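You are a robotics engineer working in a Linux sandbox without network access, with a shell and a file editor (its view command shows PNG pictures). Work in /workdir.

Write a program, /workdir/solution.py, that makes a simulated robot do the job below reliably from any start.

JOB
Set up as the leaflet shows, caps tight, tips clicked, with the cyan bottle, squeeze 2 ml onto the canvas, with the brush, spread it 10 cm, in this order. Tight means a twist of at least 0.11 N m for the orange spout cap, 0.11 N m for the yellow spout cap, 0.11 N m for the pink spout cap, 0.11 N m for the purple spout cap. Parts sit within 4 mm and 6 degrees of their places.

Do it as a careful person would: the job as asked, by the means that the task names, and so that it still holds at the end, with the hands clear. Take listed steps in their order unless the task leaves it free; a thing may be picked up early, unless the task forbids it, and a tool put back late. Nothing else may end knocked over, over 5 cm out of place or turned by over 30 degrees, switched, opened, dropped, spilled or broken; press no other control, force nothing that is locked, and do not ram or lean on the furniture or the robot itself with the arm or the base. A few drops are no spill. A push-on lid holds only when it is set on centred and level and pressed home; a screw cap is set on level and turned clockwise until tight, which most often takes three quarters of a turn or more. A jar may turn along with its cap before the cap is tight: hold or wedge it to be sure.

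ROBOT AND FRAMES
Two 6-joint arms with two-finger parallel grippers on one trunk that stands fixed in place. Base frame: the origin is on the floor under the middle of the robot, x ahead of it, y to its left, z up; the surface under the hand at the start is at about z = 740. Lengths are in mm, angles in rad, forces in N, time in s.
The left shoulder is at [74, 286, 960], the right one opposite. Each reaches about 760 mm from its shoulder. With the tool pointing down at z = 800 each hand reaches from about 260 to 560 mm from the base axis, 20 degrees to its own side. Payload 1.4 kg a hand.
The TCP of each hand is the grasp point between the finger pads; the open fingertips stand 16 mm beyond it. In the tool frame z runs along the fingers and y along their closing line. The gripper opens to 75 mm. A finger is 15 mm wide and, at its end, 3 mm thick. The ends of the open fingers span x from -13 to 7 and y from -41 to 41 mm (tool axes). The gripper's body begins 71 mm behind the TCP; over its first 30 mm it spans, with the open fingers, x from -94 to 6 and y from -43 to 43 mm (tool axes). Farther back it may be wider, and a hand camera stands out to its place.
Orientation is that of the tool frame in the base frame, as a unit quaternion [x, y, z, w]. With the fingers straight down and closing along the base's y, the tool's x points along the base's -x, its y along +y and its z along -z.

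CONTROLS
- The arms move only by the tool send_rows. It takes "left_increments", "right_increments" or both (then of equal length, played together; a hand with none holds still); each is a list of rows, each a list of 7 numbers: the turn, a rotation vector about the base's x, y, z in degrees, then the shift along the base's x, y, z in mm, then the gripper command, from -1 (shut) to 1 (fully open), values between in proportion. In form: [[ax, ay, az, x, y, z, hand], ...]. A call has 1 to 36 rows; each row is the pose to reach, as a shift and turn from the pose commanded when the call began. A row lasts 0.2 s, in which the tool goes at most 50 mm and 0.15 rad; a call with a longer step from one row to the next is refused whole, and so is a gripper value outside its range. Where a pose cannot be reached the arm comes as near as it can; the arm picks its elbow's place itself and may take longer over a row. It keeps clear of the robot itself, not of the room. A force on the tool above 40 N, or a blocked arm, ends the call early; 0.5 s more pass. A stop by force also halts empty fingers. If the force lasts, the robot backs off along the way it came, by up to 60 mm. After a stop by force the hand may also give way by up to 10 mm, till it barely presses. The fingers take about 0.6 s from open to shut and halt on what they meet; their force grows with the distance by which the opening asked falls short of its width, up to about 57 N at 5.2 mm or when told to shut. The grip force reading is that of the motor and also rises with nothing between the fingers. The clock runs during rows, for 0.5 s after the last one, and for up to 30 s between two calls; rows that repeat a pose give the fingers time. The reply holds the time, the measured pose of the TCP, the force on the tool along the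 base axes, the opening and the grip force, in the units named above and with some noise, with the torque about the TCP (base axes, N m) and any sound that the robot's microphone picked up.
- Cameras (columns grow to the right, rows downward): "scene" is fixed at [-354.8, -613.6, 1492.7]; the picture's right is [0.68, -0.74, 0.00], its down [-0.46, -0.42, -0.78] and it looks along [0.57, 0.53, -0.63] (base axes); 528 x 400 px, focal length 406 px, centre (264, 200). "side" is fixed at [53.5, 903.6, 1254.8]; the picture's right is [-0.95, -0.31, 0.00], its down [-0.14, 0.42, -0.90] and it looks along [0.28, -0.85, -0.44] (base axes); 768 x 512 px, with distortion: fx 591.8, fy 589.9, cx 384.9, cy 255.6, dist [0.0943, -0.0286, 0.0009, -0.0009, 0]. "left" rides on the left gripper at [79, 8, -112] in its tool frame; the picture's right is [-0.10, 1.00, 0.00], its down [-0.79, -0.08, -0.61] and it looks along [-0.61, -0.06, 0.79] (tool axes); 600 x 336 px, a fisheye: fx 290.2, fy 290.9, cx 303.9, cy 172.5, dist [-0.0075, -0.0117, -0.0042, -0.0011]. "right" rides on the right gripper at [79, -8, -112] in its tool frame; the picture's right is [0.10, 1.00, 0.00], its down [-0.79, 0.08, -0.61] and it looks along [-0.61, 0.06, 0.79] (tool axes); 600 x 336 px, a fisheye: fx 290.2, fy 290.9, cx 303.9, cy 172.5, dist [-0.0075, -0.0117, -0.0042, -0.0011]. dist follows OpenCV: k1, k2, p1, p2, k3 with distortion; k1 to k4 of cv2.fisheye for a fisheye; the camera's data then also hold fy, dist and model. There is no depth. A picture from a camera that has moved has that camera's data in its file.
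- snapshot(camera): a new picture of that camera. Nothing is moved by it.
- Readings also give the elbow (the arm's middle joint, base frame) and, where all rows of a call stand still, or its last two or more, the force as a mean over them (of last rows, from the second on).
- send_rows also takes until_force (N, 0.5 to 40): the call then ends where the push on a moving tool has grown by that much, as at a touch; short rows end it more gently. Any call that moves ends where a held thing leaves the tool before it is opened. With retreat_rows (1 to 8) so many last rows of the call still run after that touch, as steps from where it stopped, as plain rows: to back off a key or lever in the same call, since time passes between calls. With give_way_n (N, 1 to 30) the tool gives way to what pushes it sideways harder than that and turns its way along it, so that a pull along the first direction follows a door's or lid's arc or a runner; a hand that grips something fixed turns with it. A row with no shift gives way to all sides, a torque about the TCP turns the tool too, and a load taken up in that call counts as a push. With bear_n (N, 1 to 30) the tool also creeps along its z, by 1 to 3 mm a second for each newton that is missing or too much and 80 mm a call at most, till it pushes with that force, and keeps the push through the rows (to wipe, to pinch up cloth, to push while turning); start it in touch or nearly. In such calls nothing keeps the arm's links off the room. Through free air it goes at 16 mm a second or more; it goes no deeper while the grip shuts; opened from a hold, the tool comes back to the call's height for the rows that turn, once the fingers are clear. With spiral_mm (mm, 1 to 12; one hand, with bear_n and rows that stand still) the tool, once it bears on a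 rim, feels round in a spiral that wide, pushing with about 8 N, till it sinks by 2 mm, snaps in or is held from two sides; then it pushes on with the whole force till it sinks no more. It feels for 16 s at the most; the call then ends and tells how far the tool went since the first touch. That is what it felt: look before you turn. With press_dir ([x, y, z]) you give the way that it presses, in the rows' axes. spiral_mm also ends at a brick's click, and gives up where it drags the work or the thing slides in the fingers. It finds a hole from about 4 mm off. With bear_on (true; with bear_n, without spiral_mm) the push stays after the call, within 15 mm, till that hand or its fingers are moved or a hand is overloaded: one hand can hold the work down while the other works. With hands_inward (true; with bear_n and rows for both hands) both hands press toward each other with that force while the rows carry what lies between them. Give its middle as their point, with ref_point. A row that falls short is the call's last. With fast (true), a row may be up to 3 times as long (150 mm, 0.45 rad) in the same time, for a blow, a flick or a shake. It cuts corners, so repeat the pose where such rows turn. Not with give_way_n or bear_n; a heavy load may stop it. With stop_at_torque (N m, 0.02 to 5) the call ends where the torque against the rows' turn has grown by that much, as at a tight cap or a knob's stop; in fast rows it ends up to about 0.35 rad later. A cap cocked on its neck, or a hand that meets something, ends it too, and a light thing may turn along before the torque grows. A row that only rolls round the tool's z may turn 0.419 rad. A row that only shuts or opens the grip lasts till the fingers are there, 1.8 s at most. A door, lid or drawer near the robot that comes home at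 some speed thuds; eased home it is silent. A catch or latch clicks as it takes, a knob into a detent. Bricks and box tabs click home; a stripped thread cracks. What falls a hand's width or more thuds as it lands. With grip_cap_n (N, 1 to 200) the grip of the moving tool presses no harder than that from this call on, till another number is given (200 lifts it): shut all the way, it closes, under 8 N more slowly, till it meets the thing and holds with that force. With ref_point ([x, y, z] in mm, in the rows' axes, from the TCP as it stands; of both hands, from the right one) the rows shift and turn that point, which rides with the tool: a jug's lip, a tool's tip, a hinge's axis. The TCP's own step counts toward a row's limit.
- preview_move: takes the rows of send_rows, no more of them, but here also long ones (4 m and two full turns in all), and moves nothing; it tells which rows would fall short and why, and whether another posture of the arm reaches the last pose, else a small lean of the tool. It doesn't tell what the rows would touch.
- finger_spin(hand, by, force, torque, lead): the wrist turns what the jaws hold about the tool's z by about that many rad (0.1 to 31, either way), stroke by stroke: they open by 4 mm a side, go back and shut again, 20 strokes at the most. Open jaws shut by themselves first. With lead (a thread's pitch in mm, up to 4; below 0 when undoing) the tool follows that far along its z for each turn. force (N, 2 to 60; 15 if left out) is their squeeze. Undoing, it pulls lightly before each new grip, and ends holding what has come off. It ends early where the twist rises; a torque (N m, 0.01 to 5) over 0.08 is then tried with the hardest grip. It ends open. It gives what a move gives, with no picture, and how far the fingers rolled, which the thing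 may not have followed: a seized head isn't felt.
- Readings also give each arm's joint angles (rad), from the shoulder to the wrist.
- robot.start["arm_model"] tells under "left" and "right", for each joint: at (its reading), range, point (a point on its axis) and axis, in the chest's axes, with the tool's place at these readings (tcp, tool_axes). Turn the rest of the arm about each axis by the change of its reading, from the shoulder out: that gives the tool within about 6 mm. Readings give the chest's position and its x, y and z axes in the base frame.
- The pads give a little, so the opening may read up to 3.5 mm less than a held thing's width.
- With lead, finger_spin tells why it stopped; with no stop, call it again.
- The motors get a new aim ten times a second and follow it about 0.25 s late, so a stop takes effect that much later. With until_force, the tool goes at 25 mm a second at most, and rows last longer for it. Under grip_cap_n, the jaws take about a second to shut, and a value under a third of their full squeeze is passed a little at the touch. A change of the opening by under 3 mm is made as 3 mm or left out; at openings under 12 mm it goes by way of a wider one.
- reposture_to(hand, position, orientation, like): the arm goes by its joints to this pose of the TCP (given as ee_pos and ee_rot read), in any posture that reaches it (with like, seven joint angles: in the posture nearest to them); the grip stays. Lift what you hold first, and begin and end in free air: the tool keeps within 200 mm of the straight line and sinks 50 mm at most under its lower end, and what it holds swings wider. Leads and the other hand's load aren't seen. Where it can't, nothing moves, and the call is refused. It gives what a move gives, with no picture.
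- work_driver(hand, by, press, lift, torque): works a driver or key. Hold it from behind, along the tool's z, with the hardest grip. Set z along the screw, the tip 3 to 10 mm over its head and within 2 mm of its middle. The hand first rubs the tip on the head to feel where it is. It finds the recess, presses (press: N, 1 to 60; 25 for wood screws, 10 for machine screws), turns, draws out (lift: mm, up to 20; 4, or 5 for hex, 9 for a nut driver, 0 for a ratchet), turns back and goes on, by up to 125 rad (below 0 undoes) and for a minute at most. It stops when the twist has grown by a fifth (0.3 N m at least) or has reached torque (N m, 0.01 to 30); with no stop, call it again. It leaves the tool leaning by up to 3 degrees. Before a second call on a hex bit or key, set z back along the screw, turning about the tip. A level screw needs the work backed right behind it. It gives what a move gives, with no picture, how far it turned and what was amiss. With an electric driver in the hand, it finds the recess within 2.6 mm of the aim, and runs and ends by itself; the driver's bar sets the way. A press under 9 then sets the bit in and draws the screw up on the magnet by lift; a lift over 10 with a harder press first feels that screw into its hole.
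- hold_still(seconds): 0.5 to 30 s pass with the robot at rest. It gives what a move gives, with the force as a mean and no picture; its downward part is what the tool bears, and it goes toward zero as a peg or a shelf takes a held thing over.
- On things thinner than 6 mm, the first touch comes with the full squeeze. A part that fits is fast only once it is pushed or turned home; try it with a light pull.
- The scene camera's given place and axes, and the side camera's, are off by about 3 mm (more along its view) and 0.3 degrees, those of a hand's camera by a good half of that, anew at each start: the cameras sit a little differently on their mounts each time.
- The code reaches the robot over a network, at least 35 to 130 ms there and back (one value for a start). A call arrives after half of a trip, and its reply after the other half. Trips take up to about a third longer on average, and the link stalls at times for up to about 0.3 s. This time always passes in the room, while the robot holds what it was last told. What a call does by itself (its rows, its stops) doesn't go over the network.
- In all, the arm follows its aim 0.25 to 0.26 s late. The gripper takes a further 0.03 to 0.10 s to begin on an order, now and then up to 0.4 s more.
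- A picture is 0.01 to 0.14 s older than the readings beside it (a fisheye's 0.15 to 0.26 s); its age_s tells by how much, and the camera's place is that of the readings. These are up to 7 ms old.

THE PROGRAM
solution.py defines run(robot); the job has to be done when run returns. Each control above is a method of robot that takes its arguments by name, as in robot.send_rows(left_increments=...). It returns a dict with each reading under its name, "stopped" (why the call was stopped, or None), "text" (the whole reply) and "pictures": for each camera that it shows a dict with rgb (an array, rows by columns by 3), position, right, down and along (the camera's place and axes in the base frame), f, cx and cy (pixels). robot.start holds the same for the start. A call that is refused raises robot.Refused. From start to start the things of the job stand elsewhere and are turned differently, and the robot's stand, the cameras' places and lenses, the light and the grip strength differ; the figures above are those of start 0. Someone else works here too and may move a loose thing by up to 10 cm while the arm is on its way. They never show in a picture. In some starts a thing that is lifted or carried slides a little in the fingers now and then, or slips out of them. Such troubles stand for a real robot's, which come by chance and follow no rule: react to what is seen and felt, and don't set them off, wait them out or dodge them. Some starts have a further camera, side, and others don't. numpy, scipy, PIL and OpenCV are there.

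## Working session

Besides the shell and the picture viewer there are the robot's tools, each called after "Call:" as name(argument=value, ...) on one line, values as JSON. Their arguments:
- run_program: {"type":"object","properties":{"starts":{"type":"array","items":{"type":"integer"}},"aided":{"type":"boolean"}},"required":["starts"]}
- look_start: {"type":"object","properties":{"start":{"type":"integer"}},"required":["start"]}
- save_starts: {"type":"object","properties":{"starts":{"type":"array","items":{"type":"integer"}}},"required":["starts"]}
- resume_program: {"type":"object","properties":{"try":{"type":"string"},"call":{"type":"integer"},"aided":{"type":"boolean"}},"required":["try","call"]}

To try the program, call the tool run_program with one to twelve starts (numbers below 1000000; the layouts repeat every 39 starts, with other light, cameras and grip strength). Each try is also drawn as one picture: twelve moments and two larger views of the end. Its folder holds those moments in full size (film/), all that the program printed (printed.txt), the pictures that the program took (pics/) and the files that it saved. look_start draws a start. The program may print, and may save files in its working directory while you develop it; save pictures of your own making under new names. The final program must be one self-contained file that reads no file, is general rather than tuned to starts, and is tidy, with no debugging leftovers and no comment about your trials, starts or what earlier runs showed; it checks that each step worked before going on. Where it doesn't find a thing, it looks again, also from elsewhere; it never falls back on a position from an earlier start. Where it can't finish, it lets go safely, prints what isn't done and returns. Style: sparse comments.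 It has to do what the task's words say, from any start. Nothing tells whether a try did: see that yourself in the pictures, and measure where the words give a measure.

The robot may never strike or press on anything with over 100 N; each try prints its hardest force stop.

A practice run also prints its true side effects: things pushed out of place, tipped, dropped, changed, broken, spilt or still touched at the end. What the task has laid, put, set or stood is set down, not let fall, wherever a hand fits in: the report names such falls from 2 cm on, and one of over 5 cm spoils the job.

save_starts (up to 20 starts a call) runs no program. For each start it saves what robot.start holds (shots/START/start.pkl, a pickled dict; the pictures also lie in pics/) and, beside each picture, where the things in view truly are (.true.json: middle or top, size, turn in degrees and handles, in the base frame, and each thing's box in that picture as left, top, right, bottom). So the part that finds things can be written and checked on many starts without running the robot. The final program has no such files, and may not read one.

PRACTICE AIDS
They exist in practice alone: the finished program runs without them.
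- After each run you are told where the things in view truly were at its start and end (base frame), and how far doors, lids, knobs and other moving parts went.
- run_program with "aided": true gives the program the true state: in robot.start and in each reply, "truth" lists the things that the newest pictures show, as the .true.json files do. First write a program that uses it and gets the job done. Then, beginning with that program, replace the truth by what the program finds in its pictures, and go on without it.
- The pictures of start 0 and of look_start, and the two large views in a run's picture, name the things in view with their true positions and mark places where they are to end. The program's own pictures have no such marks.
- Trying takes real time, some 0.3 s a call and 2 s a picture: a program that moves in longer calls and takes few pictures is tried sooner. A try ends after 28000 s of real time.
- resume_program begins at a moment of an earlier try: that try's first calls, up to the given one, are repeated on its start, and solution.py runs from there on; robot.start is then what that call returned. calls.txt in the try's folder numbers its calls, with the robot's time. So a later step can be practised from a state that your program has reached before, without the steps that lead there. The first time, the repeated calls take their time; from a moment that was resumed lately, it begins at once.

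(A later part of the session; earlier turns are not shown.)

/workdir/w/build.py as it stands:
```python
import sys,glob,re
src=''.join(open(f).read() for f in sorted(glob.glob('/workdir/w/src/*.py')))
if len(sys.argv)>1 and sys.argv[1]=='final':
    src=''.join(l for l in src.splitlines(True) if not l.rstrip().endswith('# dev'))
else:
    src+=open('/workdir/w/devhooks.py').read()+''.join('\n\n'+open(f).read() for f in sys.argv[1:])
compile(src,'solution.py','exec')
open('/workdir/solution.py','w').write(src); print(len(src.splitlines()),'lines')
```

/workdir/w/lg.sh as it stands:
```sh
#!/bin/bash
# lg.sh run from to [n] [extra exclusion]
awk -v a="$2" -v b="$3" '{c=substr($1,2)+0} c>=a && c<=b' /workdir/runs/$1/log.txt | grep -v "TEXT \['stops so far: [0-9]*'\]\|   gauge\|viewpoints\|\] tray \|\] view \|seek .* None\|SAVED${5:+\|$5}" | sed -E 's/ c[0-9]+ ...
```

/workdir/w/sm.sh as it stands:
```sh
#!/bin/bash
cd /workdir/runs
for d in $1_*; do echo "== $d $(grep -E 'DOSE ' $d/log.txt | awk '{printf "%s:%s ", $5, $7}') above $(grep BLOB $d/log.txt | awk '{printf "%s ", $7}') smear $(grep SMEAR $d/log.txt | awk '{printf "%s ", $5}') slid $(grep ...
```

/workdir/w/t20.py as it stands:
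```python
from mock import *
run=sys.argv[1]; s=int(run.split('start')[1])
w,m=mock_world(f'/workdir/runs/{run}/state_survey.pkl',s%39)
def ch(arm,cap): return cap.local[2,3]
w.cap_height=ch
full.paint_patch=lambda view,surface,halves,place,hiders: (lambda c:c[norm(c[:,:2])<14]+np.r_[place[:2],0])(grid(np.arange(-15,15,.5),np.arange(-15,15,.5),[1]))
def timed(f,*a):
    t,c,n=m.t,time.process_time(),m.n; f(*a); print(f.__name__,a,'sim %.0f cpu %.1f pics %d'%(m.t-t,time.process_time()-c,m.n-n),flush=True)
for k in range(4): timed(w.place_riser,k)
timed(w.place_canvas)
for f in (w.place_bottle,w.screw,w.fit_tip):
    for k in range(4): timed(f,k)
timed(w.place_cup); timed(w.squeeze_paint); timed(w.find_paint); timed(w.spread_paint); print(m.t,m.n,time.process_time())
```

```bash
cd /workdir/w; cat > mockall.sh <<'E'
#!/bin/bash
for r in "$@"; do echo "== $r: $(nice -n 19 python t20.py $r 2>&1 | grep -v ' sim \|^  \|Traceback' | tail -2 | cut -c1-150 | tr '\n' ' ')"; done
E
chmod +x mockall.sh; rm -rf /tmp/mk; mkdir /tmp/mk; sed -n 1,200p mock.py | head -90
```

```text
import sys
extra=sys.argv[1:]
from dev import *
import full
class Mock:
    class Refused(Exception): pass
    def __init__(self,start):
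        self.start=start; self.t=0; self.w=None; self.n=0
        self.pose={s:rigid(start[s+'_ee_pos'],Rotation.from_quat(start[s+'_ee_rot']).as_matrix()) for s in FEET}; self.gap={s:75. for s in FEET}
    def reply(self):
        r=dict(t=self.t,stopped=None,text='heard: snap',pictures={})
        for a in self.w.arms:
            s=a.side; P=FEET[s]@links(a.goal)[-1]
            r.update({s+'_ee_pos':P[:3,3],s+'_ee_rot':Rotation.from_matrix(P[:3,:3]).as_quat(),s+'_finger_gap':self.gap[s],s+'_grip_force':0,s+'_ft_force':[0,0,0],s+'_wrist_torque':[0,0,0]})
        return r
    def send_rows(self,**kw):
        for a in self.w.arms:
            rows=kw.get(a.side+'_increments')
            if rows:
                R=np.array(rows); assert len(R)<=36 and np.abs(R[:,6]).max()<=1 and np.isfinite(R).all()
                P=nudged(np.eye(4),np.vstack([np.zeros(6),np.c_[R[:,3:6],R[:,:3]*DEG]])); d=difference(P[1:],P[:-1])
                assert norm(d[:,:3]).max()<=50 and norm(d[:,3:]).max()<=0.15,(norm(d[:,:3]).max(),norm(d[:,3:]).max())
                self.t+=0.2*len(R)+0.65; g=(R[-1,6]+1)*37.5
                near=[t for t in self.w.things if t.local is not None and t.distance(a.pose[None,:3,3]+8*a.pose[:3,2])[0]<4]
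                if near: g=max(g,GRIPS[min(near,key=lambda t:t.distance(a.pose[None,:3,3]+8*a.pose[:3,2])[0]).kind][0]-1)
                self.gap[a.side]=g
        return self.reply()
    def hold_still(self,seconds): self.t+=seconds; return self.reply()
    def snapshot(self,camera):
        r=self.reply(); p=dict(self.start['pictures'][camera]); self.n+=1
        if camera in FEET:
            a=self.w.arms[camera=='right']; C=FEET[camera]@links(a.q)[-1]@MOUNTS[camera]
            p.update(position=C[:3,3],right=C[:3,0],down=C[:3,1],along=C[:3,2])
        p['rgb']=np.full_like(p['rgb'],128); r['pictures']={camera:p}; return r
def mock_world(state,s,cls=None):
    os.makedirs('/tmp/mock',exist_ok=True); m=Mock(load(s)); w=thaw(state,m); w.__class__=cls or Painter; m.w=w; os.chdir('/tmp/mock')
    c=w.calibration
    if len(c.x)==57:
        n=Calibration(); keep=np.r_[0:21,24:30,30:51,54:63]; n.x[[21,22,23,51,52,53]]=0; n.x[keep]=c.x; n.covariance[np.ix_(keep,keep)]=c.covariance; c.x,c.covariance=n.x,n.covariance
    w.deepest=getattr(w,'deepest',155)
    for t in w.things:
        n=Thing(t.name,t.kind,t.paint); keep={k:getattr(t,k) for k in('carrier','local','doubt','lost')}; t.__dict__.update(n.__dict__); t.__dict__.update(keep)
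    for a in w.arms: a.held_gap=0
    DEV.both=DEV.torque=DEV.patch=lambda *a:None
    full.track=lambda t,d,v,o:(t.pose,d*0.01); full.World.place_view=lambda self,v:False; full.likeness=lambda *a:(0.9,50); DEV.draw=lambda *a,**k:None; DEV.save=lambda *a:None
    return w,m
```

```bash
cd /workdir/w; L=$(ls ../runs/0{29,3}*/state_survey.pkl | awk -F/ '{print $3}' | awk -F_start '{k=$2%39; a[k]=$0} END{for(k in a) print a[k]}' | sort | tr '\n' ' '); echo $L; (nohup ./mockall.sh $L > /tmp/mockall.txt 2>&1 &) ; python build.py y5.py
```

```text
029_start28 034_start43 034_start46 034_start47 034_start48 034_start51 035_start39 035_start40 035_start41 035_start42 035_start44 035_start45 035_start49 035_start50 035_start52 035_start53 036_start54 036_start55 036_start56 036_start57 036_start58 036_start59 036_start60 036_start61 036_start62 036_start63 036_start64 036_start65
2585 lines
```

Call:
run_program(starts=[66,67,68,69,70,71,72,73,74,75,76,77])

```text
start 66: the program ran to its end; ended at 1692 s after 702 calls; force stops 0; side effects: none; picture: runs/037_start66/film.png
truly, at the start (base frame, mm): stool riser middle [242.0, 339.0, 770.0], turned -110.0 degrees; stool riser middle [332.0, 322.0, 770.0], turned 160.0 degrees; stool riser middle [317.0, 472.0, 770.0], turned -5.0 degrees; stool riser middle [231.0, 251.0, 770.0], turned 59.0 degrees; canvas middle [460.0, 435.0, 799.0], turned -90.0 degrees; short orange bottle middle [522.0, -158.0, 795.0], turned 114.0 degrees; short yellow bottle middle [299.0, -178.0, 795.0], turned -172.0 degrees; short pink bottle middle [412.0, -134.0, 795.0], turned 34.0 degrees; short purple bottle middle [292.0, -282.0, 795.0], turned -169.0 degrees; small drip cup middle [412.0, -371.0, 770.0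], turned -30.0 degrees; orange spout cap middle [237.0, -103.0, 760.0], turned 12.0 degrees; orange spout tip middle [348.0, -144.0, 749.0], turned 78.0 degrees; yellow spout cap middle [611.0, -261.0, 760.0], turned -22.0 degrees; yellow spout tip middle [343.0, -397.0, 749.0], turned 64.0 degrees; pink spout cap middle [235.0, -204.0, 760.0], turned -108.0 degrees; pink spout tip middle [209.0, -345.0, 749.0], turned -157.0 degrees
truly, at the end (base frame, mm): stool riser middle [337.0, -4.0, 784.0], turned -89.0 degrees; stool riser middle [420.0, -4.0, 784.0], turned -180.0 degrees; stool riser middle [420.0, 205.0, 784.0], turned 0.0 degrees; stool riser middle [335.0, 206.0, 784.0], turned 90.0 degrees; canvas middle [380.0, 103.0, 823.0], turned -89.0 degrees; short orange bottle middle [507.0, 236.0, 809.0], turned -30.0 degrees; short yellow bottle middle [509.0, 169.0, 809.0], turned 73.0 degrees; short pink bottle middle [508.0, 101.0, 809.0], turned -117.0 degrees; short purple bottle middle [507.0, 32.0, 809.0], turned 66.0 degrees; small drip cup middle [507.0, -36.0, 784.0], turned 41.0 degrees; orange spout cap middle [507.0, 236.0, 871.0], turned -80.0 degrees; orange spout tip middle [507.0, 236.0, 891.0], turned 118.0 degrees; yellow spout cap middle [509.0, 169.0, 871.0], turned -157.0 degrees; yellow spout tip middle [509.0, 169.0, 891.0], turned 173.0 degrees; pink spout cap middle [508.0, 101.0, 871.0], turned -172.0 degrees; pink spout tip middle [508.0, 101.0, 891.0], turned -77.0 degrees
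volume 3.22 reach 115

start 67: the program ran to its end; ended at 1956 s after 789 calls; force stops 0; side effects: none; picture: runs/037_start67/film.png
truly, at the start (base frame, mm): stool riser middle [333.0, 412.0, 770.0], turned -42.0 degrees; stool riser middle [450.0, 455.0, 770.0], turned -38.0 degrees; stool riser middle [449.0, 370.0, 770.0], turned -14.0 degrees; stool riser middle [338.0, 243.0, 770.0], turned -168.0 degrees; canvas middle [560.0, 435.0, 799.0], turned -90.0 degrees; short orange bottle middle [607.0, -258.0, 795.0], turned -43.0 degrees; short yellow bottle middle [710.0, -367.0, 795.0], turned -133.0 degrees; short pink bottle middle [324.0, -197.0, 795.0], turned 13.0 degrees; short purple bottle middle [504.0, -366.0, 795.0], turned 179.0 degrees; small drip cup middle [354.0, -323.0, 770.0], turned 110.0 degrees; orange spout cap middle [558.0, -441.0, 760.0], turned 2.0 degrees; orange spout tip middle [317.0, -77.0, 749.0], turned 51.0 degrees; yellow spout cap middle [495.0, -181.0, 760.0], turned -146.0 degrees; yellow spout tip middle [655.0, -155.0, 749.0], turned 118.0 degrees; pink spout cap middle [419.0, -194.0, 760.0], turned 63.0 degrees; pink spout tip middle [694.0, -50.0, 749.0], turned -89.0 degrees
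truly, at the end (base frame, mm): stool riser middle [521.0, 206.0, 784.0], turned -90.0 degrees; stool riser middle [437.0, 204.0, 784.0], turned -90.0 degrees; stool riser middle [521.0, -4.0, 784.0], turned 0.0 degrees; stool riser middle [437.0, -5.0, 784.0], turned 180.0 degrees; canvas middle [478.0, 99.0, 823.0], turned -89.0 degrees; short orange bottle middle [608.0, 236.0, 809.0], turned -150.0 degrees; short yellow bottle middle [608.0, 169.0, 809.0], turned 137.0 degrees; short pink bottle middle [608.0, 101.0, 809.0], turned -113.0 degrees; short purple bottle middle [608.0, 33.0, 809.0], turned 43.0 degrees; small drip cup middle [608.0, -35.0, 784.0], turned 165.0 degrees; orange spout cap middle [608.0, 237.0, 871.0], turned -74.0 degrees; orange spout tip middle [608.0, 237.0, 891.0], turned 101.0 degrees; yellow spout cap middle [608.0, 169.0, 871.0], turned 76.0 degrees; yellow spout tip middle [608.0, 169.0, 891.0], turned -162.0 degrees; pink spout cap middle [608.0, 101.0, 871.0], turned -73.0 degrees; pink spout tip middle [608.0, 101.0, 891.0], turned -41.0 degrees
volume 3.09 reach 119

start 68: the program ran to its end; ended at 1670 s after 684 calls; force stops 0; side effects: none; picture: runs/037_start68/film.png
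truly, at the start (base frame, mm): stool riser middle [393.0, 280.0, 770.0], turned 123.0 degrees; stool riser middle [442.0, 401.0, 770.0], turned 6.0 degrees; stool riser middle [393.0, 479.0, 770.0], turned -173.0 degrees; stool riser middle [323.0, 235.0, 770.0], turned -89.0 degrees; canvas middle [560.0, 385.0, 799.0], turned -90.0 degrees; short orange bottle middle [388.0, -436.0, 795.0], turned 180.0 degrees; short yellow bottle middle [597.0, -282.0, 795.0], turned 119.0 degrees; short pink bottle middle [377.0, -191.0, 795.0], turned -65.0 degrees; short purple bottle middle [677.0, -331.0, 795.0], turned 70.0 degrees; small drip cup middle [539.0, -381.0, 770.0], turned -170.0 degrees; orange spout cap middle [575.0, -177.0, 760.0], turned -30.0 degrees; orange spout tip middle [517.0, -190.0, 749.0], turned -48.0 degrees; yellow spout cap middle [449.0, -200.0, 760.0], turned -174.0 degrees; yellow spout tip middle [384.0, -293.0, 749.0], turned 114.0 degrees; pink spout cap middle [747.0, -362.0, 760.0], turned -76.0 degrees; pink spout tip middle [527.0, -451.0, 749.0], turned -16.0 degrees
truly, at the end (base frame, mm): stool riser middle [437.0, 156.0, 784.0], turned 89.0 degrees; stool riser middle [521.0, 154.0, 784.0], turned 0.0 degrees; stool riser middle [437.0, -55.0, 784.0], turned -180.0 degrees; stool riser middle [521.0, -55.0, 784.0], turned 180.0 degrees; canvas middle [479.0, 49.0, 823.0], turned -90.0 degrees; short orange bottle middle [609.0, 186.0, 809.0], turned 100.0 degrees; short yellow bottle middle [609.0, 118.0, 809.0], turned 15.0 degrees; short pink bottle middle [608.0, 50.0, 809.0], turned 152.0 degrees; short purple bottle middle [607.0, -18.0, 809.0], turned -81.0 degrees; small drip cup middle [609.0, -85.0, 784.0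], turned -141.0 degrees; orange spout cap middle [609.0, 186.0, 871.0], turned -136.0 degrees; orange spout tip middle [609.0, 186.0, 891.0], turned 21.0 degrees; yellow spout cap middle [609.0, 118.0, 871.0], turned 42.0 degrees; yellow spout tip middle [609.0, 118.0, 891.0], turned 153.0 degrees; pink spout cap middle [608.0, 50.0, 871.0], turned 140.0 degrees; pink spout tip middle [608.0, 50.0, 891.0], turned 24.0 degrees
volume 2.84 reach 114

start 69: the program ran to its end; ended at 2047 s after 838 calls; force stops 1, the hardest at 40 N; side effects: none; picture: runs/037_start69/film.png
truly, at the start (base frame, mm): stool riser middle [497.0, 312.0, 770.0], turned -93.0 degrees; stool riser middle [452.0, 443.0, 770.0], turned -20.0 degrees; stool riser middle [487.0, 234.0, 770.0], turned -120.0 degrees; stool riser middle [405.0, 287.0, 770.0], turned 7.0 degrees; canvas middle [610.0, 335.0, 799.0], turned -90.0 degrees; short orange bottle middle [471.0, -391.0, 795.0], turned 18.0 degrees; short yellow bottle middle [508.0, -229.0, 795.0], turned -90.0 degrees; short pink bottle middle [394.0, -330.0, 795.0], turned 175.0 degrees; short purple bottle middle [728.0, -401.0, 795.0], turned -52.0 degrees; small drip cup middle [640.0, -435.0, 770.0], turned 39.0 degrees; orange spout cap middle [458.0, -322.0, 760.0], turned 1.0 degrees; orange spout tip middle [431.0, -275.0, 749.0], turned -117.0 degrees; yellow spout cap middle [611.0, -344.0, 760.0], turned -159.0 degrees; yellow spout tip middle [389.0, -380.0, 749.0], turned -148.0 degrees; pink spout cap middle [667.0, -313.0, 760.0], turned 3.0 degrees; pink spout tip middle [428.0, -447.0, 749.0], turned -37.0 degrees
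truly, at the end (base frame, mm): stool riser middle [487.0, -104.0, 784.0], turned -91.0 degrees; stool riser middle [487.0, 105.0, 784.0], turned 0.0 degrees; stool riser middle [571.0, -104.0, 784.0], turned 180.0 degrees; stool riser middle [571.0, 105.0, 784.0], turned 0.0 degrees; canvas middle [528.0, -1.0, 823.0], turned -90.0 degrees; short orange bottle middle [658.0, 137.0, 809.0], turned -180.0 degrees; short yellow bottle middle [659.0, 69.0, 809.0], turned 110.0 degrees; short pink bottle middle [658.0, 1.0, 809.0], turned 58.0 degrees; short purple bottle middle [659.0, -67.0, 809.0], turned 178.0 degrees; small drip cup middle [659.0, -135.0, 784.0], turned 67.0 degrees; orange spout cap middle [658.0, 137.0, 871.0], turned -117.0 degrees; orange spout tip middle [658.0, 137.0, 891.0], turned -67.0 degrees; yellow spout cap middle [659.0, 69.0, 871.0], turned 100.0 degrees; yellow spout tip middle [659.0, 69.0, 891.0], turned -72.0 degrees; pink spout cap middle [658.0, 1.0, 871.0], turned -96.0 degrees; pink spout tip middle [658.0, 1.0, 891.0], turned 13.0 degrees
volume 2.08 reach 109

start 70: the program ran to its end; ended at 1568 s after 626 calls; force stops 0; side effects: none; picture: runs/037_start70/film.png
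truly, at the start (base frame, mm): stool riser middle [431.0, 306.0, 770.0], turned 95.0 degrees; stool riser middle [390.0, 537.0, 770.0], turned 80.0 degrees; stool riser middle [374.0, 410.0, 770.0], turned 16.0 degrees; stool riser middle [348.0, 248.0, 770.0], turned 66.0 degrees; canvas middle [560.0, 385.0, 799.0], turned -90.0 degrees; short orange bottle middle [444.0, -482.0, 795.0], turned 128.0 degrees; short yellow bottle middle [681.0, -371.0, 795.0], turned 15.0 degrees; short pink bottle middle [486.0, -409.0, 795.0], turned -85.0 degrees; short purple bottle middle [407.0, -352.0, 795.0], turned -69.0 degrees; small drip cup middle [713.0, -251.0, 770.0], turned 141.0 degrees; orange spout cap middle [613.0, -274.0, 760.0], turned -76.0 degrees; orange spout tip middle [419.0, -272.0, 749.0], turned 126.0 degrees; yellow spout cap middle [293.0, -279.0, 760.0], turned 27.0 degrees; yellow spout tip middle [472.0, -267.0, 749.0], turned -126.0 degrees; pink spout cap middle [365.0, -249.0, 760.0], turned -88.0 degrees; pink spout tip middle [711.0, -115.0, 749.0], turned 62.0 degrees
truly, at the end (base frame, mm): stool riser middle [521.0, -55.0, 784.0], turned 90.0 degrees; stool riser middle [437.0, 156.0, 784.0], turned 90.0 degrees; stool riser middle [520.0, 156.0, 784.0], turned 0.0 degrees; stool riser middle [437.0, -54.0, 784.0], turned 90.0 degrees; canvas middle [478.0, 50.0, 823.0], turned -90.0 degrees; short orange bottle middle [608.0, 186.0, 809.0], turned 42.0 degrees; short yellow bottle middle [608.0, 119.0, 809.0], turned -121.0 degrees; short pink bottle middle [607.0, 51.0, 809.0], turned 141.0 degrees; short purple bottle middle [609.0, -17.0, 809.0], turned 150.0 degrees; small drip cup middle [609.0, -86.0, 784.0], turned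 -159.0 degrees; orange spout cap middle [608.0, 186.0, 871.0], turned -172.0 degrees; orange spout tip middle [608.0, 186.0, 891.0], turned 146.0 degrees; yellow spout cap middle [608.0, 119.0, 871.0], turned -101.0 degrees; yellow spout tip middle [608.0, 119.0, 891.0], turned -94.0 degrees; pink spout cap middle [607.0, 51.0, 871.0], turned 128.0 degrees; pink spout tip middle [607.0, 51.0, 891.0], turned 61.0 degrees
volume 2.26 reach 112

start 71: the program ran to its end; ended at 1858 s after 729 calls; force stops 0; side effects: none; picture: runs/037_start71/film.png
truly, at the start (base frame, mm): stool riser middle [453.0, 477.0, 770.0], turned -95.0 degrees; stool riser middle [468.0, 292.0, 770.0], turned -117.0 degrees; stool riser middle [462.0, 396.0, 770.0], turned 143.0 degrees; stool riser middle [380.0, 270.0, 770.0], turned 169.0 degrees; canvas middle [610.0, 385.0, 799.0], turned -90.0 degrees; short orange bottle middle [555.0, -466.0, 795.0], turned 178.0 degrees; short yellow bottle middle [450.0, -271.0, 795.0], turned -58.0 degrees; short pink bottle middle [424.0, -370.0, 795.0], turned -2.0 degrees; short purple bottle middle [482.0, -476.0, 795.0], turned 145.0 degrees; small drip cup middle [353.0, -361.0, 770.0], turned -52.0 degrees; orange spout cap middle [605.0, -260.0, 760.0], turned 35.0 degrees; orange spout tip middle [364.0, -147.0, 749.0], turned 134.0 degrees; yellow spout cap middle [385.0, -239.0, 760.0], turned -176.0 degrees; yellow spout tip middle [402.0, -110.0, 749.0], turned 146.0 degrees; pink spout cap middle [516.0, -253.0, 760.0], turned 12.0 degrees; pink spout tip middle [730.0, -182.0, 749.0], turned 104.0 degrees
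truly, at the end (base frame, mm): stool riser middle [486.0, 155.0, 784.0], turned -90.0 degrees; stool riser middle [571.0, 155.0, 784.0], turned -90.0 degrees; stool riser middle [487.0, -55.0, 784.0], turned 91.0 degrees; stool riser middle [571.0, -55.0, 784.0], turned 90.0 degrees; canvas middle [528.0, 50.0, 823.0], turned -90.0 degrees; short orange bottle middle [657.0, 185.0, 809.0], turned 83.0 degrees; short yellow bottle middle [657.0, 118.0, 809.0], turned 134.0 degrees; short pink bottle middle [657.0, 50.0, 809.0], turned -149.0 degrees; short purple bottle middle [658.0, -19.0, 809.0], turned 9.0 degrees; small drip cup middle [658.0, -85.0, 784.0], turned 18.0 degrees; orange spout cap middle [657.0, 185.0, 871.0], turned -81.0 degrees; orange spout tip middle [657.0, 185.0, 891.0], turned -176.0 degrees; yellow spout cap middle [657.0, 118.0, 871.0], turned 34.0 degrees; yellow spout tip middle [657.0, 118.0, 891.0], turned 176.0 degrees; pink spout cap middle [657.0, 50.0, 871.0], turned -98.0 degrees; pink spout tip middle [657.0, 50.0, 891.0], turned 173.0 degrees
volume 3.55 reach 113

start 72: the program ran to its end; ended at 1876 s after 751 calls; force stops 0; side effects: none; picture: runs/037_start72/film.png
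truly, at the start (base frame, mm): stool riser middle [354.0, 394.0, 770.0], turned 168.0 degrees; stool riser middle [313.0, 479.0, 770.0], turned 84.0 degrees; stool riser middle [266.0, 393.0, 770.0], turned -96.0 degrees; stool riser middle [255.0, 220.0, 770.0], turned -20.0 degrees; canvas middle [460.0, 335.0, 799.0], turned -90.0 degrees; short orange bottle middle [348.0, -460.0, 795.0], turned -35.0 degrees; short yellow bottle middle [458.0, -308.0, 795.0], turned 111.0 degrees; short pink bottle middle [243.0, -515.0, 795.0], turned 22.0 degrees; short purple bottle middle [286.0, -238.0, 795.0], turned 91.0 degrees; small drip cup middle [506.0, -494.0, 770.0], turned 77.0 degrees; orange spout cap middle [570.0, -375.0, 760.0], turned -116.0 degrees; orange spout tip middle [376.0, -307.0, 749.0], turned 61.0 degrees; yellow spout cap middle [431.0, -454.0, 760.0], turned -78.0 degrees; yellow spout tip middle [520.0, -234.0, 749.0], turned 48.0 degrees; pink spout cap middle [366.0, -244.0, 760.0], turned -85.0 degrees; pink spout tip middle [419.0, -247.0, 749.0], turned -60.0 degrees
truly, at the end (base frame, mm): stool riser middle [336.0, -104.0, 784.0], turned 90.0 degrees; stool riser middle [336.0, 104.0, 784.0], turned 90.0 degrees; stool riser middle [420.0, 105.0, 784.0], turned -90.0 degrees; stool riser middle [420.0, -104.0, 784.0], turned -90.0 degrees; canvas middle [380.0, -2.0, 823.0], turned -88.0 degrees; short orange bottle middle [507.0, 137.0, 809.0], turned -124.0 degrees; short yellow bottle middle [508.0, 67.0, 809.0], turned -35.0 degrees; short pink bottle middle [507.0, 0.0, 809.0], turned -72.0 degrees; short purple bottle middle [507.0, -68.0, 809.0], turned -85.0 degrees; small drip cup middle [509.0, -135.0, 784.0],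 turned 157.0 degrees; orange spout cap middle [507.0, 137.0, 871.0], turned 112.0 degrees; orange spout tip middle [507.0, 137.0, 891.0], turned 132.0 degrees; yellow spout cap middle [508.0, 67.0, 871.0], turned 166.0 degrees; yellow spout tip middle [508.0, 67.0, 891.0], turned 77.0 degrees; pink spout cap middle [507.0, 0.0, 871.0], turned 124.0 degrees; pink spout tip middle [507.0, 0.0, 891.0], turned -30.0 degrees
GAVE UP squeezing the paint a place is out of reach
CRASH cyan bottle back
GAVE UP spreading the paint the paint is not spread far enough
volume 0.00 reach 0

start 73: the program ran to its end; ended at 1640 s after 658 calls; force stops 0; side effects: none; picture: runs/037_start73/film.png
truly, at the start (base frame, mm): stool riser middle [447.0, 297.0, 770.0], turned -156.0 degrees; stool riser middle [339.0, 330.0, 770.0], turned -113.0 degrees; stool riser middle [356.0, 494.0, 770.0], turned -55.0 degrees; stool riser middle [333.0, 209.0, 770.0], turned -169.0 degrees; canvas middle [560.0, 385.0, 799.0], turned -90.0 degrees; short orange bottle middle [381.0, -198.0, 795.0], turned -19.0 degrees; short yellow bottle middle [462.0, -188.0, 795.0], turned 77.0 degrees; short pink bottle middle [470.0, -260.0, 795.0], turned -4.0 degrees; short purple bottle middle [471.0, -502.0, 795.0], turned -10.0 degrees; small drip cup middle [379.0, -295.0, 770.0], turned -161.0 degrees; orange spout cap middle [591.0, -459.0, 760.0], turned 37.0 degrees; orange spout tip middle [519.0, -161.0, 749.0], turned 31.0 degrees; yellow spout cap middle [306.0, -235.0, 760.0], turned 180.0 degrees; yellow spout tip middle [526.0, -261.0, 749.0], turned 117.0 degrees; pink spout cap middle [463.0, -324.0, 760.0], turned -65.0 degrees; pink spout tip middle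 [377.0, -378.0, 749.0], turned -167.0 degrees
truly, at the end (base frame, mm): stool riser middle [437.0, -55.0, 784.0], turned 180.0 degrees; stool riser middle [521.0, 154.0, 784.0], turned -91.0 degrees; stool riser middle [521.0, -54.0, 784.0], turned -90.0 degrees; stool riser middle [437.0, 156.0, 784.0], turned 180.0 degrees; canvas middle [478.0, 51.0, 823.0], turned -89.0 degrees; short orange bottle middle [608.0, 186.0, 809.0], turned -154.0 degrees; short yellow bottle middle [608.0, 118.0, 809.0], turned -68.0 degrees; short pink bottle middle [608.0, 50.0, 809.0], turned -168.0 degrees; short purple bottle middle [607.0, -18.0, 809.0], turned -134.0 degrees; small drip cup middle [608.0, -86.0, 784.0], turned -138.0 degrees; orange spout cap middle [608.0, 186.0, 871.0], turned -59.0 degrees; orange spout tip middle [608.0, 186.0, 891.0], turned 41.0 degrees; yellow spout cap middle [608.0, 118.0, 871.0], turned 55.0 degrees; yellow spout tip middle [608.0, 118.0, 891.0], turned 167.0 degrees; pink spout cap middle [608.0, 50.0, 871.0], turned 89.0 degrees; pink spout tip middle [608.0, 50.0, 891.0], turned -158.0 degrees
volume 2.73 reach 115

start 74: the program ran to its end; ended at 1533 s after 639 calls; force stops 0; side effects: none; picture: runs/037_start74/film.png
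truly, at the start (base frame, mm): stool riser middle [278.0, 384.0, 770.0], turned 44.0 degrees; stool riser middle [397.0, 296.0, 770.0], turned -9.0 degrees; stool riser middle [358.0, 202.0, 770.0], turned 92.0 degrees; stool riser middle [313.0, 309.0, 770.0], turned 96.0 degrees; canvas middle [510.0, 285.0, 799.0], turned -90.0 degrees; short orange bottle middle [444.0, -427.0, 795.0], turned -81.0 degrees; short yellow bottle middle [399.0, -285.0, 795.0], turned 57.0 degrees; short pink bottle middle [376.0, -392.0, 795.0], turned -179.0 degrees; short purple bottle middle [256.0, -344.0, 795.0], turned -156.0 degrees; small drip cup middle [481.0, -577.0, 770.0], turned -72.0 degrees; orange spout cap middle [244.0, -281.0, 760.0], turned -85.0 degrees; orange spout tip middle [310.0, -415.0, 749.0], turned -113.0 degrees; yellow spout cap middle [491.0, -296.0, 760.0], turned 56.0 degrees; yellow spout tip middle [318.0, -276.0, 749.0], turned 136.0 degrees; pink spout cap middle [399.0, -502.0, 760.0], turned 11.0 degrees; pink spout tip middle [644.0, -326.0, 749.0], turned -89.0 degrees
truly, at the end (base frame, mm): stool riser middle [385.0, -154.0, 784.0], turned 0.0 degrees; stool riser middle [470.0, 55.0, 784.0], turned 0.0 degrees; stool riser middle [471.0, -154.0, 784.0], turned 0.0 degrees; stool riser middle [386.0, 54.0, 784.0], turned 90.0 degrees; canvas middle [429.0, -49.0, 823.0], turned -90.0 degrees; short orange bottle middle [557.0, 86.0, 809.0], turned 141.0 degrees; short yellow bottle middle [558.0, 19.0, 809.0], turned -86.0 degrees; short pink bottle middle [557.0, -49.0, 809.0], turned 41.0 degrees; short purple bottle middle [258.0, -341.0, 795.0], turned -81.0 degrees; small drip cup middle [559.0, -185.0, 784.0], turned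 -32.0 degrees; orange spout cap middle [557.0, 86.0, 871.0], turned 166.0 degrees; orange spout tip middle [557.0, 86.0, 891.0], turned -102.0 degrees; yellow spout cap middle [558.0, 19.0, 871.0], turned -90.0 degrees; yellow spout tip middle [558.0, 19.0, 891.0], turned 167.0 degrees; pink spout cap middle [557.0, -49.0, 871.0], turned -105.0 degrees; pink spout tip middle [557.0, -49.0, 891.0], turned -39.0 degrees
GAVE UP purple bottle something is in the hand's way
volume 2.92 reach 111

start 75: the program ran to its end; ended at 1698 s after 687 calls; force stops 0; side effects: none; picture: runs/037_start75/film.png
truly, at the start (base frame, mm): stool riser middle [310.0, 369.0, 770.0], turned 15.0 degrees; stool riser middle [279.0, 288.0, 770.0], turned 96.0 degrees; stool riser middle [292.0, 468.0, 770.0], turned 114.0 degrees; stool riser middle [329.0, 577.0, 770.0], turned 71.0 degrees; canvas middle [510.0, 485.0, 799.0], turned -90.0 degrees; short orange bottle middle [625.0, -273.0, 795.0], turned 49.0 degrees; short yellow bottle middle [283.0, -233.0, 795.0], turned 162.0 degrees; short pink bottle middle [289.0, -373.0, 795.0], turned -118.0 degrees; short purple bottle middle [377.0, -254.0, 795.0], turned -103.0 degrees; small drip cup middle [585.0, -375.0, 770.0], turned -113.0 degrees; orange spout cap middle [451.0, -114.0, 760.0], turned -82.0 degrees; orange spout tip middle [337.0, -86.0, 749.0], turned 18.0 degrees; yellow spout cap middle [391.0, -151.0, 760.0], turned 145.0 degrees; yellow spout tip middle [290.0, -156.0, 749.0], turned 20.0 degrees; pink spout cap middle [659.0, -102.0, 760.0], turned -30.0 degrees; pink spout tip middle [532.0, -81.0, 749.0], turned 143.0 degrees
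truly, at the end (base frame, mm): stool riser middle [387.0, 44.0, 784.0], turned 0.0 degrees; stool riser middle [385.0, 254.0, 784.0], turned 90.0 degrees; stool riser middle [470.0, 256.0, 784.0], turned 91.0 degrees; stool riser middle [469.0, 46.0, 784.0], turned -1.0 degrees; canvas middle [429.0, 148.0, 823.0], turned -90.0 degrees; short orange bottle middle [557.0, 286.0, 809.0], turned -9.0 degrees; short yellow bottle middle [559.0, 218.0, 809.0], turned 32.0 degrees; short pink bottle middle [558.0, 150.0, 809.0], turned 167.0 degrees; short purple bottle middle [557.0, 82.0, 809.0], turned 92.0 degrees; small drip cup middle [557.0, 14.0, 784.0], turned -42.0 degrees; orange spout cap middle [557.0, 286.0, 871.0], turned 150.0 degrees; orange spout tip middle [557.0, 286.0, 891.0], turned 77.0 degrees; yellow spout cap middle [559.0, 218.0, 871.0], turned 14.0 degrees; yellow spout tip middle [559.0, 218.0, 891.0], turned 80.0 degrees; pink spout cap middle [558.0, 150.0, 871.0], turned -158.0 degrees; pink spout tip middle [558.0, 150.0, 891.0], turned 142.0 degrees
volume 2.67 reach 121

start 76: the program ran to its end; ended at 1679 s after 673 calls; force stops 0; side effects: none; picture: runs/037_start76/film.png
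truly, at the start (base frame, mm): stool riser middle [485.0, 347.0, 770.0], turned -130.0 degrees; stool riser middle [370.0, 285.0, 770.0], turned 171.0 degrees; stool riser middle [392.0, 463.0, 770.0], turned -175.0 degrees; stool riser middle [498.0, 467.0, 770.0], turned -105.0 degrees; canvas middle [610.0, 435.0, 799.0], turned -90.0 degrees; short orange bottle middle [394.0, -329.0, 795.0], turned 86.0 degrees; short yellow bottle middle [670.0, -333.0, 795.0], turned -177.0 degrees; short pink bottle middle [465.0, -140.0, 795.0], turned 157.0 degrees; short purple bottle middle [550.0, -167.0, 795.0], turned 72.0 degrees; small drip cup middle [623.0, -248.0, 770.0], turned 124.0 degrees; orange spout cap middle [380.0, -162.0, 760.0], turned 120.0 degrees; orange spout tip middle [365.0, -58.0, 749.0], turned -44.0 degrees; yellow spout cap middle [452.0, -429.0, 760.0], turned 144.0 degrees; yellow spout tip middle [386.0, -393.0, 749.0], turned -138.0 degrees; pink spout cap middle [394.0, -258.0, 760.0], turned -41.0 degrees; pink spout tip middle [584.0, -307.0, 749.0], turned -100.0 degrees
truly, at the end (base frame, mm): stool riser middle [487.0, 206.0, 784.0], turned 180.0 degrees; stool riser middle [571.0, 205.0, 784.0], turned 180.0 degrees; stool riser middle [570.0, -4.0, 784.0], turned 180.0 degrees; stool riser middle [487.0, -4.0, 784.0], turned -90.0 degrees; canvas middle [529.0, 101.0, 823.0], turned -90.0 degrees; short orange bottle middle [658.0, 237.0, 809.0], turned -61.0 degrees; short yellow bottle middle [657.0, 168.0, 809.0], turned 81.0 degrees; short pink bottle middle [659.0, 99.0, 809.0], turned 16.0 degrees; short purple bottle middle [658.0, 31.0, 809.0], turned -54.0 degrees; small drip cup middle [658.0, -35.0, 784.0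], turned 125.0 degrees; orange spout cap middle [658.0, 237.0, 871.0], turned -8.0 degrees; orange spout tip middle [658.0, 237.0, 891.0], turned -4.0 degrees; yellow spout cap middle [657.0, 168.0, 871.0], turned 69.0 degrees; yellow spout tip middle [657.0, 168.0, 891.0], turned -48.0 degrees; pink spout cap middle [659.0, 99.0, 871.0], turned -174.0 degrees; pink spout tip middle [659.0, 100.0, 891.0], turned -49.0 degrees
volume 3.47 reach 116

start 77: the program ran to its end; ended at 1685 s after 642 calls; force stops 0; side effects: none; picture: runs/037_start77/film.png
truly, at the start (base frame, mm): stool riser middle [394.0, 385.0, 770.0], turned 40.0 degrees; stool riser middle [386.0, 260.0, 770.0], turned -175.0 degrees; stool riser middle [388.0, 487.0, 770.0], turned 15.0 degrees; stool riser middle [467.0, 382.0, 770.0], turned 91.0 degrees; canvas middle [610.0, 435.0, 799.0], turned -90.0 degrees; short orange bottle middle [558.0, -129.0, 795.0], turned 17.0 degrees; short yellow bottle middle [748.0, -184.0, 795.0], turned -108.0 degrees; short pink bottle middle [391.0, -286.0, 795.0], turned -116.0 degrees; short purple bottle middle [450.0, -430.0, 795.0], turned -173.0 degrees; small drip cup middle [375.0, -367.0, 770.0], turned -59.0 degrees; orange spout cap middle [399.0, -96.0, 760.0], turned -2.0 degrees; orange spout tip middle [501.0, -145.0, 749.0], turned -140.0 degrees; yellow spout cap middle [466.0, -205.0, 760.0], turned -144.0 degrees; yellow spout tip middle [675.0, -396.0, 749.0], turned 106.0 degrees; pink spout cap middle [665.0, -229.0, 760.0], turned -46.0 degrees; pink spout tip middle [455.0, -129.0, 749.0], turned -26.0 degrees
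truly, at the end (base frame, mm): stool riser middle [486.0, 205.0, 784.0], turned 0.0 degrees; stool riser middle [487.0, -6.0, 784.0], turned 180.0 degrees; stool riser middle [571.0, 204.0, 784.0], turned 0.0 degrees; stool riser middle [571.0, -5.0, 784.0], turned 90.0 degrees; canvas middle [528.0, 100.0, 823.0], turned -90.0 degrees; short orange bottle middle [659.0, 235.0, 809.0], turned -150.0 degrees; short yellow bottle middle [659.0, 169.0, 809.0], turned 139.0 degrees; short pink bottle middle [657.0, 100.0, 809.0], turned 109.0 degrees; short purple bottle middle [658.0, 31.0, 809.0], turned 99.0 degrees; small drip cup middle [658.0, -36.0, 784.0], turned 50.0 degrees; orange spout cap middle [659.0, 235.0, 871.0], turned -139.0 degrees; orange spout tip middle [659.0, 235.0, 891.0], turned -110.0 degrees; yellow spout cap middle [659.0, 169.0, 871.0], turned 49.0 degrees; yellow spout tip middle [659.0, 169.0, 891.0], turned -112.0 degrees; pink spout cap middle [657.0, 100.0, 871.0], turned -162.0 degrees; pink spout tip middle [657.0, 100.0, 891.0], turned -15.0 degrees
volume 3.28 reach 112
```

```bash
cd /workdir/w; ./sm.sh 037 | cut -c1-150; cat /tmp/mockall.txt
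```

```text
== 037_start66 12.00:0.98 12.00:1.78 12.00:3.22  above 3.65  smear 114.51  slid 0
== 037_start67 12.00:1.92 12.00:3.09  above 3.64  smear 118.74  slid 2
[649 t1616 c119] TROUBLE Failed the cyan bottle slipped from the fingers
[757 t1866 c146] TROUBLE Failed the brush has been moved
== 037_start68 12.00:1.16 12.00:2.84  above 2.83  smear 113.64  slid 1
== 037_start69 12.00:0.80 12.00:2.08  above 2.47  smear 108.77  slid 1
[149 t348 c45] TROUBLE Failed the fingers missed the orange bottle
[203 t462 c55] TROUBLE Failed the yellow bottle slipped from the fingers
[222 t508 c61] TROUBLE Failed the yellow bottle slipped from the fingers
== 037_start70 12.00:1.09 12.00:2.26  above 2.58  smear 112.02  slid 0
[28 t82 c34] TROUBLE Failed the riser has been moved
== 037_start71 12.00:0.80 12.00:1.91 12.00:3.55  above 4.31  smear 112.97  slid 1
[48 t126 c38] TROUBLE Failed the riser has been moved
[89 t211 c42] TROUBLE Failed the riser does not sit in its place
== 037_start72  above 0.00 0.00 0.00 0.01  smear 0.00 0.00 0.00 0.00 0.00  slid 2
[174 t395 c59] TROUBLE Failed the orange bottle slipped from the fingers
[562 t1380 c114] TROUBLE Failed a place is out of reach
[565 t1386 c115] TROUBLE Failed a place is out of reach
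[568 t1393 c116] TROUBLE Failed a place is out of reach
[571 t1400 c117] TROUBLE Failed a place is out of reach
[574 t1406 c118] TROUBLE Failed a place is out of reach
[576 t1413 c118] GAVE UP squeezing the paint a place is out of reach
[578 t1417 c118] CRASH Traceback (most recent call last):
[582 t1427 c119] TROUBLE Failed no paint is seen on the canvas
[585 t1433 c119] TROUBLE Failed no paint is seen on the canvas
[588 t1439 c120] TROUBLE Failed no paint is seen on the canvas
[619 t1522 c124] TROUBLE Failed the paint is not spread far enough
[651 t1605 c127] TROUBLE Failed the paint is not spread far enough
[682 t1689 c131] TROUBLE Failed the paint is not spread far enough
[714 t1773 c134] TROUBLE Failed the paint is not spread far enough
[745 t1856 c138] TROUBLE Failed the paint is not spread far enough
[747 t1862 c138] GAVE UP spreading the paint the paint is not spread far enough
== 037_start73 12.00:1.36 12.00:2.73  above 3.02  smear 114.94  slid 3
== 037_start74 12.00:0.75 12.00:1.52 12.00:2.92  above 3.32  smear 111.41  slid 0
[221 t474 c65] TROUBLE Failed something is in the hand's way
[230 t489 c66] TROUBLE Failed the fingers missed the purple bottle
[244 t517 c69] TROUBLE Failed something is in the hand's way
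[250 t528 c70] TROUBLE Failed something is in the hand's way
[256 t538 c70] TROUBLE Failed something is in the hand's way
[258 t544 c70] GAVE UP purple bottle something is in the hand's way
== 037_start75 12.00:0.79 12.00:1.98 12.00:2.67  above 2.89  smear 121.24  slid 0
[198 t447 c57] TROUBLE Failed the orange bottle slipped from the fingers
[233 t532 c63] TROUBLE Failed the yellow bottle slipped from the fingers
[584 t1463 c113] TROUBLE Failed the drip cup has been moved
== 037_start76 12.00:1.49 12.00:3.47  above 3.93  smear 116.14  slid 1
[28 t83 c45] TROUBLE Failed the riser has been moved
== 037_start77 12.00:1.48 12.00:3.28  above 3.91  smear 112.44  slid 0
== 029_start28: full.Failed: the paint is not spread far enough 
== 034_start43: full.Failed: the paint is not spread far enough 
== 034_start46: full.Failed: the paint is not spread far enough 
== 034_start47: full.Failed: the paint is not spread far enough 
== 034_start48: full.Failed: the paint is not spread far enough 
== 034_start51: full.Failed: the paint is not spread far enough 
== 035_start39: full.Failed: the paint is not spread far enough 
== 035_start40: full.Failed: the paint is not spread far enough 
== 035_start41: full.Failed: the paint is not spread far enough 
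== 035_start42: full.Failed: the paint is not spread far enough 
== 035_start44: full.Failed: the paint is not spread far enough 
== 035_start45: full.Failed: the paint is not spread far enough 
== 035_start49: full.Failed: the paint is not spread far enough 
== 035_start50: full.Failed: the paint is not spread far enough 
== 035_start52: full.Failed: the paint is not spread far enough 
== 035_start53: full.Failed: the paint is not spread far enough 
== 036_start54: full.Failed: the paint is not spread far enough 
== 036_start55: full.Failed: the paint is not spread far enough 
== 036_start56: full.Failed: the paint is not spread far enough 
== 036_start57: full.Failed: the paint is not spread far enough 
== 036_start58: full.Failed: the paint is not spread far enough 
== 036_start59: full.Failed: the paint is not spread far enough 
== 036_start60: full.Failed: the paint is not spread far enough 
== 036_start61: full.Failed: the paint is not spread far enough 
== 036_start62: full.Failed: the paint is not spread far enough 
== 036_start63: full.Failed: the paint is not spread far enough 
== 036_start64: full.Failed: the fingers missed the pink cap 
== 036_start65: full.Failed: the paint is not spread far enough 
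```

```bash
cd /workdir/w; grep -h -B1 "pulse lasted" ../runs/037_start7[1567]/log.txt | cut -c1-125 | grep -v "^--" | sed 's/lag \[[^]]*\]//'; ./lg.sh 037_start72 548 580 50 "slid\|find "; grep -A22 "CRASH" ../runs/037_start72/log.txt | tail -14 | cut -c1-150
```

```text
[669 t1713 c132]   sent r  miss [ 0.3  0.4 -2.3] gap 44.70 gf 10.10 F [-0.9, -0.1, 0.1] T 
[669 t1713 c132] pulse lasted 1.00
[675 t1721 c132]   sent r  miss [ 0.8  0.8 -1.2] gap 44.70 gf 9.90 F [0.5, -0.4, -0.8] T [
[675 t1721 c132] pulse lasted 1.40
[681 t1730 c133]   sent r  miss [1.6 2.  3.2] gap 44.70 gf 10.10 F [0.2, -0.1, -1.9] T [0.
[681 t1730 c133] pulse lasted 1.40
[630 t1557 c120]   sent r  miss [ 1.1 -0.9  3.1] gap 44.80 gf 10.00 F [-1.9, -1.2, -0.6] T [-0.0
[630 t1557 c120] pulse lasted 1.10
[636 t1566 c120]   sent r  miss [ 1.4 -1.6  1.8] gap 44.80 gf 10.30 F [0.9, -0.1, -1.0] T 
[636 t1566 c120] pulse lasted 1.30
[642 t1574 c121]   sent r  miss [ 1.6 -1.2  1.2] gap 44.80 gf 10.60 F [-0.7, -0.2, -1.3] T
[642 t1574 c121] pulse lasted 0.90
[619 t1545 c124]   sent r  miss [ 0.1 -0.3  3.7] gap 44.60 gf 11.70 F [-1.6, -2.4, -2.2] T
[619 t1545 c124] pulse lasted 1.00
[625 t1553 c124]   sent r  miss [-0.7 -0.   1.2] gap 44.60 gf 11.50 F [0.3, 0.9, -1.4] T [
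[625 t1553 c124] pulse lasted 1.20
[592 t1558 c110]   sent r  miss [-0.2  0.8  2.1] gap 44.50 gf 11.60 F [-1.4, -0.7, -2.0] T
[592 t1558 c110] pulse lasted 1.10
[598 t1567 c110]   sent r  miss [-0.  -1.5  0.5] gap 44.50 gf 10.90 F [-0.7, 0.6, -1.0] T [-0.05
[598 t1567 c110] pulse lasted 1.30
[548 t1357] sent l miss [-1.7 2.2 -2.9] gap 9.40 gf 0.10 
[550 t1357] measured drip cup ((0.79), (63.0)) [ 503.16 -141.35 806.86] lean 0.52 
[551 t1361] sent r miss [ 0.5 -0.3 1. ] gap 49.20 gf 5.00 
[551 t1361] settle [ 0.47 -0.31 0.96 4.06 -0.85 2.83]
[553 t1361] measured drip cup ((0.82), (64.0)) [ 501.1 -138.44 782.32] lean 0.08 
[553 t1361] lined up [-0.34 0.78 -0.98]
[554 t1365] sent r miss [ 0.8 -0.7 1.3] gap 49.20 gf 4.40 
[554 t1365] entered 0 [-0.77 0.7 10.35]
[555 t1367] sent r miss [-0.1 -1.7 -2.4] gap 49.20 gf 4.20 
[555 t1367] down [ 0.25 1.58 -0.34 -0.02 -0.23 0.12]
[556 t1368] sent r miss [ 0.6 -0.8 -1.1] gap 59.20 gf 0.10 
[557 t1370] sent r miss [0.8 0.7 4.9] gap 59.20 gf 0.10 
[559 t1370] PLACED drip cup 0.77 80.00 [ 0.44 -0.9 1.24] 1.25 
[559 t1370] STEP checking the canvas
[560 t1376] sent l miss [-1.5 -1.4 1.6] gap 9.40 gf 0.10 
[561 t1380] sent r miss [-0.4 0.8 -0.4] gap 43.10 gf 0.10 
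[562 t1380] refit canvas 0.80 77.00 [-0.39 -0.66 -0.02 0. -0. -0.02] [0.57 0.5 ]
[562 t1380] PLACED canvas [-0.84 -1.16 0. 0. 0. 1.08] [372.06 -2.63]
[562 t1380] STEP squeezing the paint
[562 t1380] painting 1 30.85 2.58 right 8.00 120.00 22.00 14.00
[562 t1380] painting -1 30.50 1.11 left 31.00 -72.00 22.00 9.00
[562 t1380] TROUBLE Failed a place is out of reach
[563 t1384] sent l miss [ 0.5 1.1 -2.5] gap 9.40 gf 0.00 
[564 t1386] sent r miss [ 1.6 -1.1 0.3] gap 10.20 gf 0.30 
[565 t1386] refit canvas 0.73 78.00 [-0.17 0.23 0.04 0. 0. 0.01] [0.59 0.52]
[565 t1386] PLACED canvas [-0.94 -0.92 0. 0. 0. 1.04] [372.21 -2.45]
[565 t1386] TROUBLE Failed a place is out of reach
[566 t1390] sent l miss [ 0.2 -0.2 -0.4] gap 9.40 gf 0.10 
[567 t1393] sent r miss [-0.5 1. 0.1] gap 10.20 gf 0.00 
[568 t1393] refit canvas 0.66 78.00 [ 0.12 0. -0.11 0. 0.01 0.03] [0.6 0.51]
[568 t1393] PLACED canvas [-0.8 -0.93 0. 0. 0. 1.03] [372.21 -2.36]
[568 t1393] blob diameter 4.00 9.42
[568 t1393] TROUBLE Failed a place is out of reach
[569 t1397] sent l miss [0. 0.4 0.3] gap 9.40 gf 0.00 
[570 t1400] sent r miss [ 0.3 -0.6 0.7] gap 10.20 gf 0.00 
[571 t1400] refit canvas 0.77 78.00 [-0.01 0.08 0.1 -0. -0.02 0.01] [0.6 0.51]
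[571 t1400] PLACED canvas [-0.72 -0.93 0. 0. 0. 1.05] [372.28 -2.37]
[571 t1400] TROUBLE Failed a place is out of reach
[572 t1404] sent l miss [-0.4 0.3 -0. ] gap 9.40 gf 0.10 
[573 t1406] sent r miss [-0.1 1.4 0.4] gap 10.20 gf 0.00 
[574 t1406] refit canvas 0.71 78.00 [-0.06 -0.02 0.06 -0.01 -0.05 0. ] [0.61 0.51]
[574 t1406] PLACED canvas [-0.83 -1.02 0. 0. 0. 1.02] [372.35 -2.34]
[574 t1406] TROUBLE Failed a place is out of reach
[575 t1410] sent l miss [ 0.2 -0.6 0.2] gap 9.40 gf 0.10 
[576 t1413] sent r miss [ 0.3 -1. 0.1] gap 10.20 gf 0.10 
[576 t1413] GAVE UP squeezing the paint a place is out of reach
[576 t1413] STEP cyan bottle back
[577 t1417] sent r miss [-3.1 0.6 -0.5] gap 10.20 gf 0.10 
[578 t1417] refit cyan bottle 0.69 34.00 [-0.19 -0.04 0.01 -0. 0. -0. ] [0.8 0.53]
[578 t1417] CRASH Traceback (most recent call last):
    spin = a[..., :3, :3] @ np.swapaxes(b[..., :3, :3], -1, -2)
                                        ~^^^^^^^^^^^^^
TypeError: 'NoneType' object is not subscriptable

[579 t1420 c118]   sent l lag [ -1.   4. -10.   7.  -1.  -4.] miss [0.1 0.2 0.1] gap 9.40 gf 0.00 F [-1.2, -1.1, -1.5] T [-0.03, -0.05, -0.01]  
[580 t1423 c118]   sent r lag [-0.  0. -8.  1.  9. -5.] miss [1.3 0.7 0.3] gap 10.20 gf 0.10 F [1.7, 0.3, 0.3] T [0.01, 0.05, 0.02]  
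[580 t1423 c118] SAVED cyan_bottle_back call 580
[580 t1423 c118] STEP finding the paint
[580 t1423 c118]    viewpoints right False 400 400 [6.89 7.06 7.1 ] [ 0.48  0.34 -0.81] 366.17
[581 t1427 c118]   sent r lag [  1.   5. -16.   8.   1.  -2.] miss [1.1 0.7 1.9] gap 10.20 gf 0.00 F [-1.1, -0.3, -0.3] T [0.0, -0.02, -0.01]  
[582 t1427 c118] tray 0 0.92 0.63 [-0.02 -0.13 -0.05 -0.03  0.03 -0.06]
[582 t1427 c118] view 194 right placed tray [372.15  -2.31  -0.2 ]
[582 t1427 c118] refit canvas 0.70 78.00 [-0.04  0.34  0.08  0.02 -0.03  0.16] [0.61 0.51]
[582 t1427 c119]    gauge canvas [-0.06 -0.01  0.03  0.   -0.02  0.02] [0.56 0.5  0.47 0.22 0.26 0.17]
```

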